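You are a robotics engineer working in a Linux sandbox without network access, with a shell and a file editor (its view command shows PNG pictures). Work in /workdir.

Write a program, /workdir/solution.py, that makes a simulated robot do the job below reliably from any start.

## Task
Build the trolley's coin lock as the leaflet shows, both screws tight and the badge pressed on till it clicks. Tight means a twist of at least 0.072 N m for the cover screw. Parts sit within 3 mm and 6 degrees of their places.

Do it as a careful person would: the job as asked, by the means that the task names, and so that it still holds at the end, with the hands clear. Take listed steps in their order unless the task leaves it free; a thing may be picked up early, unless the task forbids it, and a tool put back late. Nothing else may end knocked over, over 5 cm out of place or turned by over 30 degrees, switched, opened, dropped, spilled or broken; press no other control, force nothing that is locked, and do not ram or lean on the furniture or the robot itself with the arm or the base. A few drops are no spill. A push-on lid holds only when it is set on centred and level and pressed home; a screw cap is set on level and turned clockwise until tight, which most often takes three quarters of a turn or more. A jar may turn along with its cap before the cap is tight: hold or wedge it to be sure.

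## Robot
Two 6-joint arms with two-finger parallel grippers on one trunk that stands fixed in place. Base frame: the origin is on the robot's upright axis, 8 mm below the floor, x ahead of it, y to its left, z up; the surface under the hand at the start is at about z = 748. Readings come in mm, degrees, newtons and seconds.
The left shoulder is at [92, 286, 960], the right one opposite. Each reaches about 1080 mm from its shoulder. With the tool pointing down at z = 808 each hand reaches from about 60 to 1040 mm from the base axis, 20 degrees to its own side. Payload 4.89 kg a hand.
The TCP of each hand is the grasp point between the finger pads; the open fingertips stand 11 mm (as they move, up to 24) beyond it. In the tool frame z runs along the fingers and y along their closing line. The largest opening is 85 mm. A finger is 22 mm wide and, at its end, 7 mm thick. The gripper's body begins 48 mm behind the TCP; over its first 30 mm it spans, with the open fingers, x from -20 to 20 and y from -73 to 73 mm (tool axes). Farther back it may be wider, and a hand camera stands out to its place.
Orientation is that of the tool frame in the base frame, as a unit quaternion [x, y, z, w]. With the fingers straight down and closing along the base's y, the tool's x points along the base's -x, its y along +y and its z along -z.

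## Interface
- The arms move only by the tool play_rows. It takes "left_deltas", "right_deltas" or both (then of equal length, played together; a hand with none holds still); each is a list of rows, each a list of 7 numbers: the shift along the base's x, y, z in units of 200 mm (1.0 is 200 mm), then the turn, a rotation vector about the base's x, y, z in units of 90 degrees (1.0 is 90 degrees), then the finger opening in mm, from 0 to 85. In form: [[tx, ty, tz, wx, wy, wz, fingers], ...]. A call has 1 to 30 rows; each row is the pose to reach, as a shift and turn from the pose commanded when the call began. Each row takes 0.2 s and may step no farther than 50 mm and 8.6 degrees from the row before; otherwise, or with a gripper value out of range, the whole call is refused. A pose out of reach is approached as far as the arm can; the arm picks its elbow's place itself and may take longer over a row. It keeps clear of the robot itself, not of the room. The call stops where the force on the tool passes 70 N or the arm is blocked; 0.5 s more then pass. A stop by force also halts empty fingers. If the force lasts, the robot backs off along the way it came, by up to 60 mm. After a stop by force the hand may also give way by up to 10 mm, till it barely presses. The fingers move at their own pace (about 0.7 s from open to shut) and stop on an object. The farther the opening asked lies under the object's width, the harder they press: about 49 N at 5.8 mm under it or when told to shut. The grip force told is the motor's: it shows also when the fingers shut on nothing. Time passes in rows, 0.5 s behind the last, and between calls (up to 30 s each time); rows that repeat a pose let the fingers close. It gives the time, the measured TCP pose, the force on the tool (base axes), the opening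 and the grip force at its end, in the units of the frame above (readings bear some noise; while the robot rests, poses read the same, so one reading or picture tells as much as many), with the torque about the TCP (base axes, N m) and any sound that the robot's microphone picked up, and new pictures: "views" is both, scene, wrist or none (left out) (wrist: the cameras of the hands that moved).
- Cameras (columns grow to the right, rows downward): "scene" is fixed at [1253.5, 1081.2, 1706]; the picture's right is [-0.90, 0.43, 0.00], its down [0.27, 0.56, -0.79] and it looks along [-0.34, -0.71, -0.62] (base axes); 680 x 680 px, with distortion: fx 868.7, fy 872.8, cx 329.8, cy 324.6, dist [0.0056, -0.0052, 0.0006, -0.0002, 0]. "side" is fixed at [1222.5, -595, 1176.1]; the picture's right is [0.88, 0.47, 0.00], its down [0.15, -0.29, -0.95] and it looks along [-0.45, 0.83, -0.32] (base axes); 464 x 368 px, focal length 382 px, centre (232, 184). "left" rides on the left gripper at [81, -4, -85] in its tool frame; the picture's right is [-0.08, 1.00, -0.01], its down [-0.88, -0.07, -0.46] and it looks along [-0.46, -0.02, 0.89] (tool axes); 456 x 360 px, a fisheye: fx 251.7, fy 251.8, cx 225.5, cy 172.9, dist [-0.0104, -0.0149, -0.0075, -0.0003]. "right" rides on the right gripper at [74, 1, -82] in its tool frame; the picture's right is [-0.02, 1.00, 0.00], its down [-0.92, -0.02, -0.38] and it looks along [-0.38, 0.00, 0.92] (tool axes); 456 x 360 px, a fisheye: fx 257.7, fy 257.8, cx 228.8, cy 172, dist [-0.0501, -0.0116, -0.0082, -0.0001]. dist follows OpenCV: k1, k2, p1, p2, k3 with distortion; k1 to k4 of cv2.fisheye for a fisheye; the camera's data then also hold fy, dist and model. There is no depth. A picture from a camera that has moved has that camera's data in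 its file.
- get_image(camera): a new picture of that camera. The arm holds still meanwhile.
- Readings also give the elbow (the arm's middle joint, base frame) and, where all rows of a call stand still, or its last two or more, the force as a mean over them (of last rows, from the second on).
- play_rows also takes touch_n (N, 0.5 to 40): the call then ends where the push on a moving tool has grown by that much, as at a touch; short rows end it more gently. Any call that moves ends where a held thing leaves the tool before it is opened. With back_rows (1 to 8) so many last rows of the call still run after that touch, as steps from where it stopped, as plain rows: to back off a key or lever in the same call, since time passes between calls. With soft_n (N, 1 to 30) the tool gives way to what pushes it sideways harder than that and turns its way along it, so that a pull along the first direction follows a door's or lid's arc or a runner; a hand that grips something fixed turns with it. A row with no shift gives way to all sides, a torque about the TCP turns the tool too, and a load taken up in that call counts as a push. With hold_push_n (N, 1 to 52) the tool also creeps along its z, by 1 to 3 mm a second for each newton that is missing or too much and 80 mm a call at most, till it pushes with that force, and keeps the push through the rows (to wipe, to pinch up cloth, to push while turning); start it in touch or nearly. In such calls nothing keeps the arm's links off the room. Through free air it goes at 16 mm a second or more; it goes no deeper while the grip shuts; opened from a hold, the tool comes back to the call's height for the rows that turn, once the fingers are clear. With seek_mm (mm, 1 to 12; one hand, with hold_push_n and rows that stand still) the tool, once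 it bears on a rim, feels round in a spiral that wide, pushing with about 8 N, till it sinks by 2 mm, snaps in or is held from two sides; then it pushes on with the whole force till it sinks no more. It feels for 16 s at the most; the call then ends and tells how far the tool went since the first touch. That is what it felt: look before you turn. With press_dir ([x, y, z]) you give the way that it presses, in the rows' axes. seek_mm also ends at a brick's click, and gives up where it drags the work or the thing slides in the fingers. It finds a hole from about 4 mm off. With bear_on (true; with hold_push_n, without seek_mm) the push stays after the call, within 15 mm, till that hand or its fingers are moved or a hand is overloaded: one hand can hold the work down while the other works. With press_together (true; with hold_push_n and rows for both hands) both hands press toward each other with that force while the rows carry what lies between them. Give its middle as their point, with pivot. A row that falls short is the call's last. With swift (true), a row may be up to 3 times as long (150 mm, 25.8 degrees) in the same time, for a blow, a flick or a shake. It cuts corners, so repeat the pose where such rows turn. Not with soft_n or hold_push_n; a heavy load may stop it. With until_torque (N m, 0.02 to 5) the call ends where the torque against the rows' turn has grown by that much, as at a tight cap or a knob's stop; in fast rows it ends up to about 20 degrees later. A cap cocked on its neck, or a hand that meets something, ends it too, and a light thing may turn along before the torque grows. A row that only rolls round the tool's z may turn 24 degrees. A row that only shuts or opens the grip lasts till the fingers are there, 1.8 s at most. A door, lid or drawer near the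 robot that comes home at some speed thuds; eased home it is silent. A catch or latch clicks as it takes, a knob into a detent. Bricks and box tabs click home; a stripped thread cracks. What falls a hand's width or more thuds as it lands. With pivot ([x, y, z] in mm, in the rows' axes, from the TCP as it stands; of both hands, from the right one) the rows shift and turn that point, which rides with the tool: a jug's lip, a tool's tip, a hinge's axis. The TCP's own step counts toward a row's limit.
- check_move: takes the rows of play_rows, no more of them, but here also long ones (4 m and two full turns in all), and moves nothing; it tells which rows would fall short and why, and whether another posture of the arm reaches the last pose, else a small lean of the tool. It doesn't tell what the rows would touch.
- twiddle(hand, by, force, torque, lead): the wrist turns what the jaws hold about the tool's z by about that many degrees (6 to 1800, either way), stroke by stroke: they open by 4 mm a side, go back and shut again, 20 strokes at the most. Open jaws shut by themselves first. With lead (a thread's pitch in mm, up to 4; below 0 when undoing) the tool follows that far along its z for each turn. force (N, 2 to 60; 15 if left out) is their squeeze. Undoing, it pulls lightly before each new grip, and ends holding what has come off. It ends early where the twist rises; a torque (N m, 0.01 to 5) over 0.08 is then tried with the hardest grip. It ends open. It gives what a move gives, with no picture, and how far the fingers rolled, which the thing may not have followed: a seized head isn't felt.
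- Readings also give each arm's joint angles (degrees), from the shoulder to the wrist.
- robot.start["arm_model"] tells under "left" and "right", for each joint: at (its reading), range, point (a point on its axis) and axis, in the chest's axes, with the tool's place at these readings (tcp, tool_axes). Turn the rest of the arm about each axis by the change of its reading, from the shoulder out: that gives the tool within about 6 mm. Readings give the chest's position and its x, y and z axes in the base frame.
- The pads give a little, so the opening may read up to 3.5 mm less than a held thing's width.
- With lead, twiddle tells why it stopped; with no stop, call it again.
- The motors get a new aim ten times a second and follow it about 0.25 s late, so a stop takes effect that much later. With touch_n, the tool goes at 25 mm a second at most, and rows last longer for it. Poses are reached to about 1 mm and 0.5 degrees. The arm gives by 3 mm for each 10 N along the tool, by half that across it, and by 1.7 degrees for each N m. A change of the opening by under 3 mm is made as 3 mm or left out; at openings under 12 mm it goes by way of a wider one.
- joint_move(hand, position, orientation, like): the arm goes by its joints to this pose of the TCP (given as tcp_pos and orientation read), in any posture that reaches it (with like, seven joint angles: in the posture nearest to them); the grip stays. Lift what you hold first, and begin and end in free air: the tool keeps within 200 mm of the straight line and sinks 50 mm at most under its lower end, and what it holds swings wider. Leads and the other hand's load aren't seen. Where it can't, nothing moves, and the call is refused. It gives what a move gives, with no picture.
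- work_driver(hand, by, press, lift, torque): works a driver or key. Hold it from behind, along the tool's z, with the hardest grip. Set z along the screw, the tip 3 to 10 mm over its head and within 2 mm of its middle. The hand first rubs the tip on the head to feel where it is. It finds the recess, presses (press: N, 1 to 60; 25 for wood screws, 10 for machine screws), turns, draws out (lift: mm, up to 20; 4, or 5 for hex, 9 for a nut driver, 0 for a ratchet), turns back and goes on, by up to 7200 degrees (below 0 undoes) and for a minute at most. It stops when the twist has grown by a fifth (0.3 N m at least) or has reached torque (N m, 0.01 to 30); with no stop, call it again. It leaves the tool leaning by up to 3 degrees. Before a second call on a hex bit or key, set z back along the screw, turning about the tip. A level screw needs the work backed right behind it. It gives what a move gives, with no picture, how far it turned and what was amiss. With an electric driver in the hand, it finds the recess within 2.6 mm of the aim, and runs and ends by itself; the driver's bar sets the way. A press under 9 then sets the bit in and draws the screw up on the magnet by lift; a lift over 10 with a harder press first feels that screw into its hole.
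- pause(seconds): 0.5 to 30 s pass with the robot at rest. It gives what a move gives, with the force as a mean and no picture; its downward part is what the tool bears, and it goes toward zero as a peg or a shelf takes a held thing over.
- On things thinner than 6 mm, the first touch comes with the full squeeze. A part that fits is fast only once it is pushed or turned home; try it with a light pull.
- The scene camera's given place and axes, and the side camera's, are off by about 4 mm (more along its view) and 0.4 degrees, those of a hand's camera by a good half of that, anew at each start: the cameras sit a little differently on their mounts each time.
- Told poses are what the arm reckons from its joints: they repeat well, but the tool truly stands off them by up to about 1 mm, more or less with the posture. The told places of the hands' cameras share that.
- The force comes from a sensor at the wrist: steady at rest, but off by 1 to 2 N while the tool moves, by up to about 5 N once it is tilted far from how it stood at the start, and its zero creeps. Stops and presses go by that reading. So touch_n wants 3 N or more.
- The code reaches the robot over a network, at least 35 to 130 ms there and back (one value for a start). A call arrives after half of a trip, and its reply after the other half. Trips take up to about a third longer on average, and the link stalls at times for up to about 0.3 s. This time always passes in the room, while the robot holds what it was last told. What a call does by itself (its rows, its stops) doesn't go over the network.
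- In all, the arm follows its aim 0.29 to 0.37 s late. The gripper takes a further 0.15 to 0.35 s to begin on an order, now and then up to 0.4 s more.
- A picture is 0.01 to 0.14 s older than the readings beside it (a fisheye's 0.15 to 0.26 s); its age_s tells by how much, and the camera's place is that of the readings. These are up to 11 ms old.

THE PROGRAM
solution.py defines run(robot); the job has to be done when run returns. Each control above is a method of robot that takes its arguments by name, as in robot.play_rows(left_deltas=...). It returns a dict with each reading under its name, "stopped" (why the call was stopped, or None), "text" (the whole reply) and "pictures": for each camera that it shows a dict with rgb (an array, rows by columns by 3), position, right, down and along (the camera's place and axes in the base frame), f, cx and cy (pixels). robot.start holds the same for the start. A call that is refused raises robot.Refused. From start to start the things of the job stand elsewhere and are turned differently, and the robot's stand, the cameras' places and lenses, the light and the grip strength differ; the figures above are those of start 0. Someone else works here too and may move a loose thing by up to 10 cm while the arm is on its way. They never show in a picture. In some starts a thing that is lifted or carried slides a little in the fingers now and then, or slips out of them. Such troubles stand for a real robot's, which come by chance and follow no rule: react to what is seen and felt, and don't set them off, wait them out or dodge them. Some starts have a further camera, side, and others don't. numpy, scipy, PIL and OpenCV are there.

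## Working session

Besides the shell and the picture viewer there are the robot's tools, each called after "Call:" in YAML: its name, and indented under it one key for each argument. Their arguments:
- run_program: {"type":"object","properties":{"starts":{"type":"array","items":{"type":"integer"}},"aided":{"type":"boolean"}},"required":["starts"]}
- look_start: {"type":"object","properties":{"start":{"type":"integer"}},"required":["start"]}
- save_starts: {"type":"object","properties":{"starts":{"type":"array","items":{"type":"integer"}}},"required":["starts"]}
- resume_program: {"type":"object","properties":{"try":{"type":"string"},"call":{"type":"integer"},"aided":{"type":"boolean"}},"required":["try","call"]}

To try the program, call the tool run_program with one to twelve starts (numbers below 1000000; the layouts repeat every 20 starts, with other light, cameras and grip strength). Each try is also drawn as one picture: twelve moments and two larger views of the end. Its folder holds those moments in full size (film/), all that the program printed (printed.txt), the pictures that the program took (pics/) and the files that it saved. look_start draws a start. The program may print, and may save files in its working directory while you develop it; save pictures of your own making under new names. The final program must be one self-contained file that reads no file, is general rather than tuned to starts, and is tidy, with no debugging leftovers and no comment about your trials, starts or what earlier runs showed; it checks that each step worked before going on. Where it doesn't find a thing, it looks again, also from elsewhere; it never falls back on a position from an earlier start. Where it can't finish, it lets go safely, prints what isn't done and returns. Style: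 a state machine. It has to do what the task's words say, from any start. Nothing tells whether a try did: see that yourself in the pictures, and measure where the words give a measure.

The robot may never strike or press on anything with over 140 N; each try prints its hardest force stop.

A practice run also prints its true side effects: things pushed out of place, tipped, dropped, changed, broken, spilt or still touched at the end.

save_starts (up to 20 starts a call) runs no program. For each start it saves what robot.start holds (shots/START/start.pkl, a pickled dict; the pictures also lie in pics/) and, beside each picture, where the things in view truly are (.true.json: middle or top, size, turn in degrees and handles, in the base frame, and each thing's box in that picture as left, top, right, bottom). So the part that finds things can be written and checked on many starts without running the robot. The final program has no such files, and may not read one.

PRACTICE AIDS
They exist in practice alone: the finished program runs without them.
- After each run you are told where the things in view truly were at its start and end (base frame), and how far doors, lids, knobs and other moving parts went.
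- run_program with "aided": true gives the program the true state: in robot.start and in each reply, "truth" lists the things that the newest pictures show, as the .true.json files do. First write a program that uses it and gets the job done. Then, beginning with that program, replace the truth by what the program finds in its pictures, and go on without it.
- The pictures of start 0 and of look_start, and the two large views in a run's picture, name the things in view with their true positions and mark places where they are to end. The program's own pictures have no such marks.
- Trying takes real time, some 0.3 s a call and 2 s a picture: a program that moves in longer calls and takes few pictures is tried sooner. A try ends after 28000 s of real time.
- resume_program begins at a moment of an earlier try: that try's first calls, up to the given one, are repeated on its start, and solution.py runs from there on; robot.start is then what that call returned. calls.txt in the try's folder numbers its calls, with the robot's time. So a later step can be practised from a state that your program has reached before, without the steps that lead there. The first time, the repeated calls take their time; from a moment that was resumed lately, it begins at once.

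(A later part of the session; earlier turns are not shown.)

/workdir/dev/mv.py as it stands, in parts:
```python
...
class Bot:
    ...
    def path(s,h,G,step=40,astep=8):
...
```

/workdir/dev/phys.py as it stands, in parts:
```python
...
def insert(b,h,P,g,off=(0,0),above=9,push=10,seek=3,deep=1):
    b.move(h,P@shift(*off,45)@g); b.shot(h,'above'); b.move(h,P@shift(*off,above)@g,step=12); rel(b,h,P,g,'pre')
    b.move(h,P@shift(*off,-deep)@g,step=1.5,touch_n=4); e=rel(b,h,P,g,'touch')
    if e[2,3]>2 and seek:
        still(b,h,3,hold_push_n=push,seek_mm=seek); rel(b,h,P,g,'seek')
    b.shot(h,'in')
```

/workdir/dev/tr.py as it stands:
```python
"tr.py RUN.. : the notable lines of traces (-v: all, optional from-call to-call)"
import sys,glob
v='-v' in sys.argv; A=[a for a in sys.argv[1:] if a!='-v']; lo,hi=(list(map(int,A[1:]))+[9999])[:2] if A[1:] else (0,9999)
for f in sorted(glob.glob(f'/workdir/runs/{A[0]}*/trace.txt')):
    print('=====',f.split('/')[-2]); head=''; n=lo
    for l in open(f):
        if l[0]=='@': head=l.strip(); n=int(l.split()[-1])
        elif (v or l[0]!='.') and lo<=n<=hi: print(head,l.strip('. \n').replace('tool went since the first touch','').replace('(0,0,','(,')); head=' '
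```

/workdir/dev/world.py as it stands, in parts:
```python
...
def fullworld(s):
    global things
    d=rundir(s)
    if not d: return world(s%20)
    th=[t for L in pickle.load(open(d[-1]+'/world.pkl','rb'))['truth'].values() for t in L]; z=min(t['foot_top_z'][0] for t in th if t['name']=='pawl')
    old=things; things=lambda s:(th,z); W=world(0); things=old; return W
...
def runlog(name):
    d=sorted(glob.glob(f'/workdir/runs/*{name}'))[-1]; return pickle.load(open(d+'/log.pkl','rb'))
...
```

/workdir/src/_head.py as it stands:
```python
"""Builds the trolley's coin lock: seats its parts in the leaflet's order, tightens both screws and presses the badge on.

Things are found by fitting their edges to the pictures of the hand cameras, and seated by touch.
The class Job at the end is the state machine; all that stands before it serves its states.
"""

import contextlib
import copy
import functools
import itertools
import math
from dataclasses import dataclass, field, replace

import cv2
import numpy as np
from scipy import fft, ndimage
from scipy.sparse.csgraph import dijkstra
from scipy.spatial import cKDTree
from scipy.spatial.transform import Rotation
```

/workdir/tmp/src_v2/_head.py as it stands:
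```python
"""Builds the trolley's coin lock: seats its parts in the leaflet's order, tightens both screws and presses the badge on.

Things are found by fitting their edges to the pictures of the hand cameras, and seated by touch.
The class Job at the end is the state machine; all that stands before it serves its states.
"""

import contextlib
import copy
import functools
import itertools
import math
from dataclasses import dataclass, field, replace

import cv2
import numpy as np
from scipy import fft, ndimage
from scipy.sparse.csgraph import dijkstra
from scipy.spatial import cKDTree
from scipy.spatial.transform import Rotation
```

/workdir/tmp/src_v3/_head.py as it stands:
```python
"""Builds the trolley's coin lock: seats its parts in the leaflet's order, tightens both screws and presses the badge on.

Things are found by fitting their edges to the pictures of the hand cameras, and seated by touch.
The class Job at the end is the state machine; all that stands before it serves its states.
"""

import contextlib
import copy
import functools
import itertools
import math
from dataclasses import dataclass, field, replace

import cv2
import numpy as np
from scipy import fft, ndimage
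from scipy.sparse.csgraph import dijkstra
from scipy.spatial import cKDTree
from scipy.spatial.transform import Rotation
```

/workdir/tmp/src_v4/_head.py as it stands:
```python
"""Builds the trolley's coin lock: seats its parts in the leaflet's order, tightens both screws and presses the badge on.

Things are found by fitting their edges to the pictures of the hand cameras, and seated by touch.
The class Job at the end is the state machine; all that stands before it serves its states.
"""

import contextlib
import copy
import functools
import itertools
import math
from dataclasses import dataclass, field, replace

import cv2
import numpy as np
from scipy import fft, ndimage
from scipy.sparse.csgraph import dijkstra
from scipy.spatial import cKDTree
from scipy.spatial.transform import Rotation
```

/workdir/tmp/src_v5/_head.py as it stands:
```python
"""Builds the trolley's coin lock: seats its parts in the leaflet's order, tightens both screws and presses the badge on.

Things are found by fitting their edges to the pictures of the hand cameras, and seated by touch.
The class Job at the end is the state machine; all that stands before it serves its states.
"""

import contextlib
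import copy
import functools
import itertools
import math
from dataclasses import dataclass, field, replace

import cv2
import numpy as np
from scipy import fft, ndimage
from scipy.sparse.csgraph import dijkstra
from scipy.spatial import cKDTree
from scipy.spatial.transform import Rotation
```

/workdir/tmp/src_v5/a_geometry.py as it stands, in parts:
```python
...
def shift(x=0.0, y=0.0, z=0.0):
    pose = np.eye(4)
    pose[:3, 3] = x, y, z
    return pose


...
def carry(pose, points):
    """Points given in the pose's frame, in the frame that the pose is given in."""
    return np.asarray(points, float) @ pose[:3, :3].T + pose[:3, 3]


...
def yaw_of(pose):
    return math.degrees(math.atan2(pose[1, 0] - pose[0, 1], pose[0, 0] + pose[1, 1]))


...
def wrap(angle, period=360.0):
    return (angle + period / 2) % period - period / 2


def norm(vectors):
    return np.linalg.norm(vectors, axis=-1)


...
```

```bash
cd /workdir
cp -r src tmp/src_v6; cat > dev/chk.py <<'E'
import sys; sys.path.insert(0,'/workdir/dev')
from world import *
def check(n):
    L=runlog(n); W=fullworld(int(n.split('start')[1])); th=[]
    last=[i for i,l in enumerate(L) if any(t['name']=='lock cover' and norm((t['centre']-W['housing'][:3,3])[:2])>8 for t in l['read'].get('truth',[]))][-1]
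    for l in L[last-8:][::-1]: th+=[t for t in l['read'].get('truth',[])]
    c=[t for t in th if t['name']=='lock cover'][0]; z=min(t['foot_top_z'][0] for l in L[:17] for t in l['read']['truth'] if t['name']=='pawl'); H=shift(z=z-W['z'])@W['housing']; out=[]
    for k,seat in STEPS:
        m=carry(H@seat,k.shape.middle)-[0,0,5*(k is COVER_SCREW)]; t=next((t for t in th if t['name']==k.name and norm(t['centre']-m)<12),None)
        if t is None: out.append(f'{k.name} ABSENT'); continue
        d=norm(t['centre']-m); y=0 if k.turns==ANY_WAY else wrap(t['yaw']-90-yaw_of(H),180 if 180 in k.turns else 360)
        if d>2.3 or abs(y)>2.6 or t.get('tilt',0)>2: out.append(f"{k.name} {d:.1f} y{y:.0f} t{t.get('tilt')}")
    return out
if __name__=='__main__':
    for d in sorted(glob.glob(f'/workdir/runs/{sys.argv[1]}*/log.pkl')):
        n=d.split('/')[-2]; print(n,*check(n) or ['ok'],sep=' | ')
E
python dev/chk.py 043; for d in runs/043*; do python dev/tr.py $(basename $d) | grep -v "rummage\|@finish" | cut -c1-150; done
```

```text
043_start130 | coin badge 2.5 y-0 t0
043_start134 | ok
043_start136 | locking slide 2.6 y-1 t0 | coin badge 2.5 y-1 t0
043_start137 | ok
043_start138 | coin badge 2.5 y-0 t0
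043_start140 | coin badge 2.5 y0 t0
043_start142 | ok
043_start143 | ok
043_start144 | ok
043_start145 | ok
043_start146 | ok
043_start147 | coin badge 2.6 y-0 t0
===== 043_start130
@seat plate 171 #49 load 0.65 CH (-0.1,0,-0.1)(0,6.1,-0.2) true(-0.1,0.3,1.0)y-0t0
@approach drawer 180 take right cost 0 [ 871 -226  770  -29    0    0] (5, 0, 11.5) w 20.7/28 F 0.1 closer 0
  TROUBLE the coin drawer wasn't gripped
@seat screw 281 lower (0.1,-0.8,25.1) F (0.3,-0.4,1.4)
===== 043_start134
@inspect anchor 76 #25 sits True 0.44 0.44 (,0) true(0.1,-0.9,-1.1)y-0t0
@seat pawl 150 #43 housing 0.71 (0.3,1.3,0.9)
  lower (0.4,-0.1,11.8) F (-0.2,-0.3,-0.2)
  lower (0.2,1.0,14.6) F (-0.2,-0.2,0.9)
  lower (0,0.1,14.0) F (-0.4,-0.4,-0.3)
  lower (0.1,0.3,12.3) F (-0.6,-0.1,0)
@seat plate 220 #57 load 0.38  (0,-0.1,-1.0)(-0.1,0.8,0.1) true(0.5,-1.0,-0.8)y-0t0
@seat drawer 259 #66 load 0.77 CH (0.3,0.2,-4.7)(0,-1.6,0.1) true(0.9,0.7,-0.6)y-0t2
  #66 housing 0.73 (1.6,-0.9,-0.6)
@approach screw 337 #84 confirm cover screw 0.54  (-0.9,-1.7,0)(-1.3,1.0,0)
@seat screw 347 #85 load 0.66 CH (-0.2,-0.1,-0.1)(-2.8,1.9,0.1) true(-0.7,0.1,-0.4)y-15t2
===== 043_start136
@seat pawl 130 #39 housing 0.77 (-1.4,-1.1,0.6)
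@seat cover 209 #59 housing 0.42 (,0)
@inspect cover 220 #61 housing 0.77 (2.6,0,-0.1)
@seat screw 236 lower (-0.6,0.2,25.3) F (0.4,-0.4,0.3)
@seat screw 259 #69 load 0.71 CH (-0.1,0,0)(-2.7,-1.7,0) true(0.8,0,0.5)y30t2
  lower (-0.9,0.4,24.6) F (-0.1,-0.3,0.7)
@stow_driver badge 294 lower (0.1,0.4,34.9) F (1.6,-0.5,-3.7)
  lower (0.4,0.2,57.1) F (0.9,-1.0,-3.8)
  lower (1.8,-0.2,56.3) F (0.4,-0.4,-2.7)
  lower (1.4,0.4,34.2) F (0.6,-0.6,-4.3)
===== 043_start137
@approach badge 295 #80 confirm coin badge 0.01 GONE (-3.1,1.5,0)(,-178.2)
===== 043_start138
@seat buffer 91 #29 housing 0.78 (-1.1,-0.8,-1.2)
@approach cover 225 take left cost 78 [781 329 757  13  -4  18] (42, 0, 15) w 58.0/58 F 45.4 closer 0
===== 043_start140
@approach screw 289 #79 confirm cover screw 0.54  (0.6,0.9,0.1)
===== 043_start142
@seat buffer 113 #34 load 0.45  (0.1,-0.2,-0.5)(-1.3,-4.6,0.1) true(1.6,-0.6,0.7)y1t1
@seat plate 172 > stopped in row 9 (right hand): the held thing left the tool
  TROUBLE what the right hand held slipped out
@set_down plate 202 #59 load 0.57 CH (0,0.1,2.3)(-0.1,-5.6,-2.4) true(1.2,1.4,-0.8)y0t2
@seat drawer 242 release (-1.9,-0.4,2.5) F (2.4,-1.9,1.1)
@seat screw 285 #78 load 0.64 CH (0.1,0.1,0)(-3.0,1.2,0) true(-0.8,-1.3,-1.3)y-15t2
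@seat screw 304 #83 load 0.61 CH (0,0.1,0)(-2.5,1.2,0) true(-0.5,-0.8,-0.7)y-14t3
@approach badge 346 #93 confirm coin badge 0.01 GONE (0.2,0.3,0)(,1.7)
@seat badge 375 SLID 376 (0.2,3.7,-0.7) tilt 0 0
===== 043_start143
@approach anchor 38 #18 confirm chain anchor 0.00 GONE (-2.6,-0.5,0)
@approach anchor 56 take right cost 94 [1054 -195  776   -9   -5  -30] (0, 0, 9) w 18.6/16 F 40.8 closer 0
@set_down anchor 66 #27 load 0.61 CH (0.1,0.2,0.4)(0,0.7,-16.8) true(0.3,-0.1,0.3)y-1t0
@seat buffer 147 #46 load 0.69 CH (0,0.1,2.5)(2.3,-1.1,0) true(1.5,-0.2,-0.9)y30t1
@approach drawer 216 take right cost 130 [ 981  -27  773 -129   42  -34] (-8, 0, 10) w 35.7/28 F 49.4 closer 0
@set_down drawer 227 #66 load 0.38  (-0.2,-0.1,1.6)(-0.1,0,-16.8) true(0.3,6.2,0)y-22t0
@approach cover 255 #74 confirm lock cover 0.55  (0.1,0,-0.2)
@approach screw 275 #78 confirm cover screw 0.54  (-0.9,1.7,0)
@inspect screw 292 #82 sits False 0.60 0.74 (2.1,1.2,-2.7)(1.0,-2.5,0) true(0.7,0.7,0.3)y3t0
  TROUBLE the cover screw doesn't sit in its place
@approach screw 295 drag left -121 0 [803  56 860   0   0   0] (54.4,65.3)
@look_again screw 305 #85 confirm cover screw 0.09 GONE (3.2,-1.6,0)
@inspect screw 343 #105 sits True 0.53 0.62 (,0) true(-0.1,0.6,-0.1)y-16t0
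@seat screw 356 #108 load 0.53 CH (-0.3,0.2,-0.1)(2.9,0.2,0) true(0.9,0.2,0.2)y-0t1
  lower (-0.8,-0.5,25.0) F (-0.8,0,1.3)
  lower (-0.3,-0.3,25.1) F (-0.2,-0.4,1.9)
===== 043_start144
@approach anchor 38 #18 confirm chain anchor 0.00 GONE (-21.9,-0.9,0)(,-179.6)
@approach cover 227 take left cost 35 [780 164 758 -39   0   0] (42, 0, 15) w 69.6/58 F 0.1 closer 0
  TROUBLE the lock cover wasn't gripped
@approach cover 253 take left cost 58 [711 218 760 -33 -10 -15] (-42, 0, 15) w 60.7/58 F 28.5 closer 0
@set_down cover 263 #77 load 0.69 CH (0.1,-0.3,0.4)(0,0.3,-5.9) true(0.2,-0.5,0.2)y0t0
@seat cover 281 #81 housing 0.45 (,0)
@seat screw 319 lower (-0.9,0.2,25.0) F (-1.2,0.2,1.1)
@approach badge 363 take left cost 146 [1020  244  764  103  -53  -12] (0, 0, 8.5) w 27.6/24 F 29.1 closer 0
@set_down badge 374 #102 load 0.84 CH (-0.2,-0.3,0)(0.1,0,-17.1) true(-0.5,0.2,-0.3)y-1t0
===== 043_start145
@seat slide 70 #24 housing 0.80 (-1.5,-1.4,-0.1)
@fetch_driver badge 289 take left cost 0 [668 462 934   9   0   0] (0, 0, 185) w 46.3/45 F 69.9 closer 0
===== 043_start146
@approach slide 58 take right cost 87 [ 986  -84  772 -103   35   -8] (0, 0, 9) w 37.2/36 F 50.7 closer 0
@set_down slide 68 #24 load 0.88 CH (0.2,-0.6,-0.6)(0,-0.1,17.7) true(1.3,0.5,-0.4)y0t1
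@seat buffer 107 #33 load 0.60 CH (0,-0.1,2.5)(1.7,2.7,0.1) true(0,0.1,-3.8)y-0t0
  lower (0.1,-0.9,7.2) F (-0.3,-0.5,0.9)
  release (-0.9,-2.1,3.2) F (-0.6,0.7,0.8)
@approach plate 176 take right cost 0 [ 815 -187  773 -154    0    0] (-15, 0, 7) w 0.0/2 F 0.0 closer 0
  TROUBLE the guide plate wasn't gripped
@approach drawer 224 take left cost 65 [ 952  -23  774 -170    6  -35] (-8, 0, 10) w 27.9/28 F 50.8 closer 0
@set_down drawer 237 #68 load 0.84 CH (-0.3,-0.1,-2.1)(0,3.2,0) true(-0.3,0.7,1.3)y-0t0
===== 043_start147
@approach badge 334 take left cost 92 [1019  203  758  -73  -40  -12] (0, 0, 7) w 24.8/24 F 26.6 closer 0
@set_down badge 345 #88 load 0.73 CH (0.1,0.2,0.9)(-0.3,-0.7,-3.6) true(0.6,0.4,0.4)y0t0
@seat badge 363 SLID 364 (-0.6,-0.5,3.5) tilt 0 0
  #92 load 0.92 CH (-0.1,-0.2,-2.9)(0,0.7,-0.1) true(0.2,-0.2,0)y-1t0
```

```bash
cd /workdir && python dev/tr.py 043_start136 -v 196 300 | cut -c1-130; python dev/tr.py 043_start130 -v 180 200 | cut -c1-170| grep -v rummage;  python dev/tr.py 043_start144 -v 227 250 | cut -c1-170;  python dev/tr.py 043_start146 -v 176 200 | cut -c1-170
```

```text
===== 043_start136
@approach cover 197 take left cost 0 [689 140 767 152   0   0] (0, 0, 17) w 58.1/58 F 57.0 closer 0
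@seat cover 209 #59 load 0.67  (0.1,0.4,-0.1)(0.3,0.6,0.4) true(1.3,0.6,1.1)y1t0
  #59 housing 0.42 (,0)
  lower (0.4,-0.3,3.3) F (1.7,-0.9,0.3)
  lower (0.3,0,2.2) F (1.5,0.2,-0.2)
@inspect cover 220 #61 housing 0.55 (-0.2,0.5,0)
  #61 sits True 0.77 (,0) true(1.4,0,1.6)y1t0
  #61 housing 0.77 (2.6,0,-0.1)
@approach screw 223 miss 230 (1.4,-0.2,-1.0) (1.2,-0.7,0)
  miss 234 (-1.3,-0.5,0.5) (0.7,-0.8,0.1)
  miss 235 (-1.3,-0.5,0.9) (0.4,-1.1,-0.9)
  take left cost 9 [902  29 797  -8  -1  -6] (0, 0, 31.5) w 9.1/8.7 F 40.8 closer 0
@seat screw 236 #64 load 0.77  (0.2,0.1,0.1)(1.8,-1.3,0) true(1.3,0.2,0)y1t1
  #64 housing 0.81 (-0.5,0.3,-0.3)
  lower (-0.6,0.2,25.3) F (0.4,-0.4,0.3)
  lower (-1.1,-0.1,0.5) F (-0.2,-0.4,0.2)
@inspect screw 245 #66 housing 0.81 (-0.2,0.3,-0.1)
  #66 sits True 0.65 (,0) true(-1.1,-1.1,0.8)y2t0
@approach screw 248 take left cost 14 [913  72 796 142  -2  -2] (0, 0, 31.5) w 9.1/8.7 F 34.9 closer 0
@seat screw 259 #69 load 0.71 CH (-0.1,0,0)(-2.7,-1.7,0) true(0.8,0,0.5)y30t2
  #69 housing 0.70 (0,-0.5,0.5)
  lower (-0.9,0.4,24.6) F (-0.1,-0.3,0.7)
  lower (-0.6,-0.5,-0.6) F (0.4,-0.8,0.2)
@inspect screw 268 #71 housing 0.74 (-0.2,-0.2,0)
  #71 sits True 0.61 (,0) true(-0.2,-0.8,0.3)y30t0
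@fetch_driver badge 271 take left cost 33 [789 255 934  -9   0   0] (0, 0, 185) w 44.5/45 F 57.0 closer 0
  #74 load 0.66  (-0.3,-0.1,1.5)(-0.3,1.3,0) true(2.1,0,-0.8)y-81tNone
@drive badge 282 #75 load 0.64  (-0.6,0.3,-0.8)(-0.4,0.3,0) true(-0.9,-0.3,0.8)y90tNone
  #75 housing 0.67 (-0.1,0.3,0.1)
  > heard: click
  > turned: 0.0
  > stopped: the twist has grown
@drive badge 288 #76 load 0.70  (-0.5,0,-1.7)(-0.2,0.2,0) true(-1.2,-0.6,1.3)y90tNone
  #76 housing 0.74 (0.3,-0.1,0)
  > heard: click
  > turned: 0.0
  > stopped: the twist has grown
@stow_driver badge 294 #77 load 0.67  (-0.3,0.2,-1.9)(-0.1,0.2,0) true(-0.7,-0.3,0.6)y-81tNone
  miss 297 (0.2,0.2,-1.5) (0.5,-0.2,-4.3)
  lower (0.1,0.4,34.9) F (1.6,-0.5,-3.7)
  lower (0.4,0.2,57.1) F (0.9,-1.0,-3.8)
  lower (1.8,-0.2,56.3) F (0.4,-0.4,-2.7)
  lower (1.4,0.4,34.2) F (0.6,-0.6,-4.3)
  lower (0.4,0.2,-1.6) F (0.7,-0.1,-1.0)
===== 043_start130
@approach drawer 180 take right cost 0 [ 871 -226  770  -29    0    0] (5, 0, 11.5) w 20.7/28 F 0.1 closer 0
  TROUBLE the coin drawer wasn't gripped
===== 043_start144
@approach cover 227 take left cost 35 [780 164 758 -39   0   0] (42, 0, 15) w 69.6/58 F 0.1 closer 0
  TROUBLE the lock cover wasn't gripped
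@seek_part cover 236 rummage [67, 68, 69] 0.80@[747 190 749]/0 0.28@[747 190 747]/178 0.05@[714 199 794]/91 true(0.1,-0.2,0.2)y-0t0
  rummage [70, 71, 72] 0.88@[747 190 749]/0 0.22@[747 190 746]/180 0.05@[706 223 749]/1 true(0.2,-0.3,-0.1)y-0t0
@recheck cover 249 #74 housing 0.75 (-0.5,0.8,-0.2)
  #74 sits True 0.82 (,0) true(-0.1,-1.1,0.2)y-75t0
  #74 sits True 0.82 (,0) true(0.2,-0.2,0.2)y-60t0
  #74 sits True 0.83 (,0) true(0.2,-0.7,-0.1)y-1t0
  #74 sits True 0.86 (,0) true(-0.3,-0.1,0)y0t0
  #74 sits True 0.86 (,0) true(0.6,-0.6,-0.3)y0t0
===== 043_start146
@approach plate 176 take right cost 0 [ 815 -187  773 -154    0    0] (-15, 0, 7) w 0.0/2 F 0.0 closer 0
  TROUBLE the guide plate wasn't gripped
@seek_part plate 186 rummage [53, 54, 55] 0.87@[ 795 -250  749]/1 0.38@[ 796 -250  748]/147 0.28@[ 791 -243  762]/51 true(0.8,-1.0,-0.3)y0t0
  rummage [56, 57, 58] 0.87@[ 795 -250  749]/3 0.41@[ 796 -250  749]/151 0.32@[ 795 -250  748]/152 true(1.0,-0.8,-0.4)y0t0
@recheck plate 199 #60 housing 0.74 (0.2,-0.2,0.2)
  #60 sits True 0.88 (,0) true(0.4,-2.1,-1.1)y-0t0
  #60 sits True 0.87 (,0) true(-0.1,-1.4,-1.1)y1t0
  #60 sits True 0.73 (,0) true(0.9,-1.4,-0.6)y1t0
  #60 sits True 0.89 (,0) true(0.6,-2.0,-0.6)y-0t0
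  #60 sits True 0.75 (,0) true(0.4,-1.4,-1.3)y-0t0
  #60 sits True 0.76 (,0) true(0.9,-1.5,-1.3)y-0t0
```

```bash
cd /workdir && grep -n -A12 "@approach cover 227" runs/043_start144/trace.txt | cut -c1-200 | head -8; sed -n 228,237p runs/043_start144/calls.txt | tr '\n' ';'; cat > tmp/t.py <<'E'
import sys; sys.path.insert(0,'/workdir/dev')
from world import *
np.set_printoptions(suppress=True,precision=1,linewidth=200)
for d in sorted(glob.glob('/workdir/runs/039*/log.pkl')+glob.glob('/workdir/runs/043*/log.pkl')+glob.glob('/workdir/runs/035*/log.pkl')):
    n=d.split('/')[-2]; L=runlog(n); tr=open(f'runs/{n}/trace.txt').read()
    if '@inspect cover' not in tr: continue
    seg=tr[tr.rindex('@seat cover'):]; seg=seg[:seg.index('@plan screw')]; out=[]
    for l in [l for l in L if l['tag']=='inspect lock cover'][-1:]+[L[-1]]:
        c=[t for t in l['read']['truth'] if t['name']=='lock cover']
        if c: out.append(f"{np.int32(c[0]['centre'])}y{c[0]['yaw']:.0f}t{c[0]['tilt']}")
    print(n[:3],n[9:],*out,'low',[x.split(',')[-1] for x in re.findall(r'lower \((.*?)\)',seg)],re.findall(r'housing (\S+ \S+)',seg))
E
python tmp/t.py | tr -d "'"
```

```text
100:@approach cover 227
101-  take left cost 35 [780 164 758 -39   0   0] (42, 0, 15) w 69.6/58 F 0.1 closer 0
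102-  TROUBLE the lock cover wasn't gripped
103-@plan cover 236
104-@seek_part cover 236
105-  rummage [67, 68, 69] 0.80@[747 190 749]/0 0.28@[747 190 747]/178 0.05@[714 199 794]/91 true(0.1,-0.2,0.2)y-0t0
106-  rummage [70, 71, 72] 0.88@[747 190 749]/0 0.22@[747 190 746]/180 0.05@[706 223 749]/1 true(0.2,-0.3,-0.1)y-0t0
107-@plan cover 249
228 521.9 s play_rows;229 527.4 s play_rows;230 527.4 s get_image;231 529.9 s play_rows;232 531.4 s play_rows;233 531.4 s get_image;234 533.6 s play_rows;235 535.8 s play_rows;236 537.0 s play_rows;237 539.3 s play_rows;035 100 [756 185 822]y101t0 [756 185 822]y101t0 low [0] [0.48 (0,0,0), 0.69 (0,0.1,0), 0.74 (0.2,-0.1,-0.1)]
035 101 [773 189 809]y102t0 [774 189 809]y102t0 low [0.1] [0.40 (0,0,0), 0.63 (-0.1,0,0), 0.84 (0.3,-0.5,-0.2)]
035 102 [739 217 805]y103t0 [740 217 805]y104t0 low [-0.3] [0.75 (-0.2,0,0), 0.69 (-0.1,0.2,0), 0.78 (0.2,-0.5,-0.3)]
035 104 [790 -41 809]y84t0 [790 -42 809]y84t0 low [4.3] [0.55 (0.6,-0.6,0.2), 0.74 (-1.1,-0.1,0.1), 0.80 (-0.8,0.4,0.5)]
035 106 [785  86 818]y93t0 [785  86 818]y93t0 low [-0.2] [0.69 (0.3,-0.5,0), 0.75 (0.1,0.2,-0.1), 0.80 (0,-0.5,-0.1)]
035 107 [770 -47 804]y85t0 [770 -47 804]y85t0 low [0] [0.72 (1.0,0.5,0.1), 0.53 (1.3,0.1,0), 0.76 (-1.4,-0.1,0.3)]
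035 109 [783  27 822]y90t0 [783  27 822]y90t0 low [0.1] [0.59 (-0.9,-0.2,0), 0.68 (-0.1,-0.2,0), 0.77 (0.2,-0.4,0.1)]
035 110 [770 -58 813]y83t0 [770 -58 813]y83t0 low [2.3] [0.65 (-0.1,0.6,-0.1), 0.77 (-0.2,0.1,-0.1), 0.79 (-0.4,-0.3,-0.2)]
035 111 [774 123 822]y98t0 [775 123 822]y98t0 low [-0.3] [0.56 (-0.1,0.3,0.1), 0.74 (-0.1,-0.1,0), 0.74 (0.3,-0.2,0)]
039 123 [785  36 821]y91t0 [785  36 821]y91t0 low [3.7, 5.6, 10.1, 4.2, 4.0] [0.57 (-1.1,0.6,0.1), 0.68 (1.0,0,0), 0.81 (-0.2,-0.1,0.6)]
039 128 [757 200 821]y104t0 [757 200 821]y104t0 low [0.2] [0.58 (-0.7,-0.2,-0.1), 0.59 (0,0.4,-0.1), 0.74 (-0.4,-0.5,0.2)]
039 135 [767 -74 821]y83t0 [767 -74 821]y83t0 low [3.3, 4.5, 9.2, 2.7] [0.66 (-2.7,0.2,0.1), 0.74 (1.0,-0.4,0), 0.84 (0,0.4,0)]
039 139 [811 -40 810]y90t0 [811 -40 810]y90t0 low [3.4, 4.7, 3.8, 0.3] [0.59 (0.3,0.2,0.1), 0.72 (0,0.2,0), 0.70 (-0.2,-0.1,0.5)]
039 141 [773 190 809]y102t0 [774 189 809]y102t0 low [0.1] [0.72 (-0.7,0.1,0.1), 0.79 (0,0.3,0.1), 0.78 (0.3,0.1,0.4)]
043 130 [770 -57 813]y83t0 [771 -57 813]y83t0 low [0.2] [0.68 (1.1,-0.4,-0.1), 0.78 (0,0.3,0), 0.72 (0.1,-0.4,0.4)]
043 134 [760 134 816]y98t0 [760 134 816]y98t0 low [2.8, 4.3, 3.1, 2.4] [0.57 (0.7,-0.1,-0.1), 0.65 (-0.8,0.2,-0.1), 0.75 (-0.1,0.3,0)]
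043 136 [781 -65 817]y82t0 [781 -65 817]y82t0 low [3.3, 2.2] [0.42 (0,0,0), 0.55 (-0.2,0.5,0), 0.77 (2.6,0,-0.1)]
043 137 [784 -49 822]y84t0 [784 -49 822]y84t0 low [-0.1] [0.70 (0.3,-0.3,0.1), 0.72 (0,0.2,-0.1), 0.77 (-0.1,0.3,0)]
043 138 [770  95 806]y94t0 [771  95 806]y94t0 low [2.9, 4.7, 4.2, 2.7, 2.4] [0.65 (-1.2,0.1,0), 0.57 (1.2,-0.1,-0.1), 0.78 (-0.2,0.6,-0.1)]
043 140 [755 184 822]y101t0 [755 184 822]y101t0 low [0] [0.62 (0,-0.4,0), 0.69 (-0.1,0,-0.1), 0.78 (-0.2,-0.1,-0.1)]
043 142 [739 217 805]y104t0 [739 216 805]y104t0 low [1.4] [0.92 (0,-0.4,0.1), 0.91 (-0.1,0.1,0.1), 0.75 (0,-0.2,0.2)]
043 143 [786  35 821]y91t0 [785  35 821]y91t0 low [-0.5] [0.63 (0,-0.1,-0.1), 0.57 (-0.2,-0.1,-0.1), 0.74 (0.3,-0.5,-0.8)]
043 144 [791 -42 809]y84t0 [791 -42 809]y84t0 low [-0.3] [0.45 (0,0,0), 0.81 (0.2,-0.2,0), 0.81 (0.2,-0.5,-0.5)]
043 145 [758 154 819]y99t0 [758 154 819]y99t0 low [3.3, 4.4, 3.8, 2.3] [0.73 (0.4,0.3,0), 0.79 (0.1,0.1,0), 0.78 (-0.3,0,-0.1)]
043 146 [785  87 818]y93t0 [785  87 818]y93t0 low [-0.1] [0.60 (0.2,0,0), 0.73 (-0.2,0,-0.1), 0.75 (-0.4,0.3,-0.1)]
043 147 [770 -47 804]y85t0 [770 -47 804]y85t0 low [2.6, 3.8, 3.1, 0.3] [0.63 (-0.7,-0.1,0), 0.76 (1.0,0.1,0), 0.80 (0,0.4,0.1)]
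```

```bash
cd /workdir && wc -l src/*.py && cat dev/build.sh
```

```text
    19 src/_head.py
    82 src/a_geometry.py
   157 src/b_shapes.py
    67 src/c_kinematics.py
   199 src/d_view.py
   113 src/d_vsearch.py
    60 src/e_things.py
   131 src/f_room.py
   178 src/g_arm.py
   118 src/h_parts.py
   246 src/i_grasps.py
   286 src/j_bench.py
   212 src/k_hands.py
   319 src/m_job.py
  2187 total
cd /workdir; python - <<'P'
import glob
open('solution.py','w').write('\n\n\n'.join(open(f).read().strip('\n') for f in ['src/_head.py']+sorted(glob.glob('src/[a-y]_*.py')))+'\n')
P
python -c "import solution" && wc -l solution.py
```

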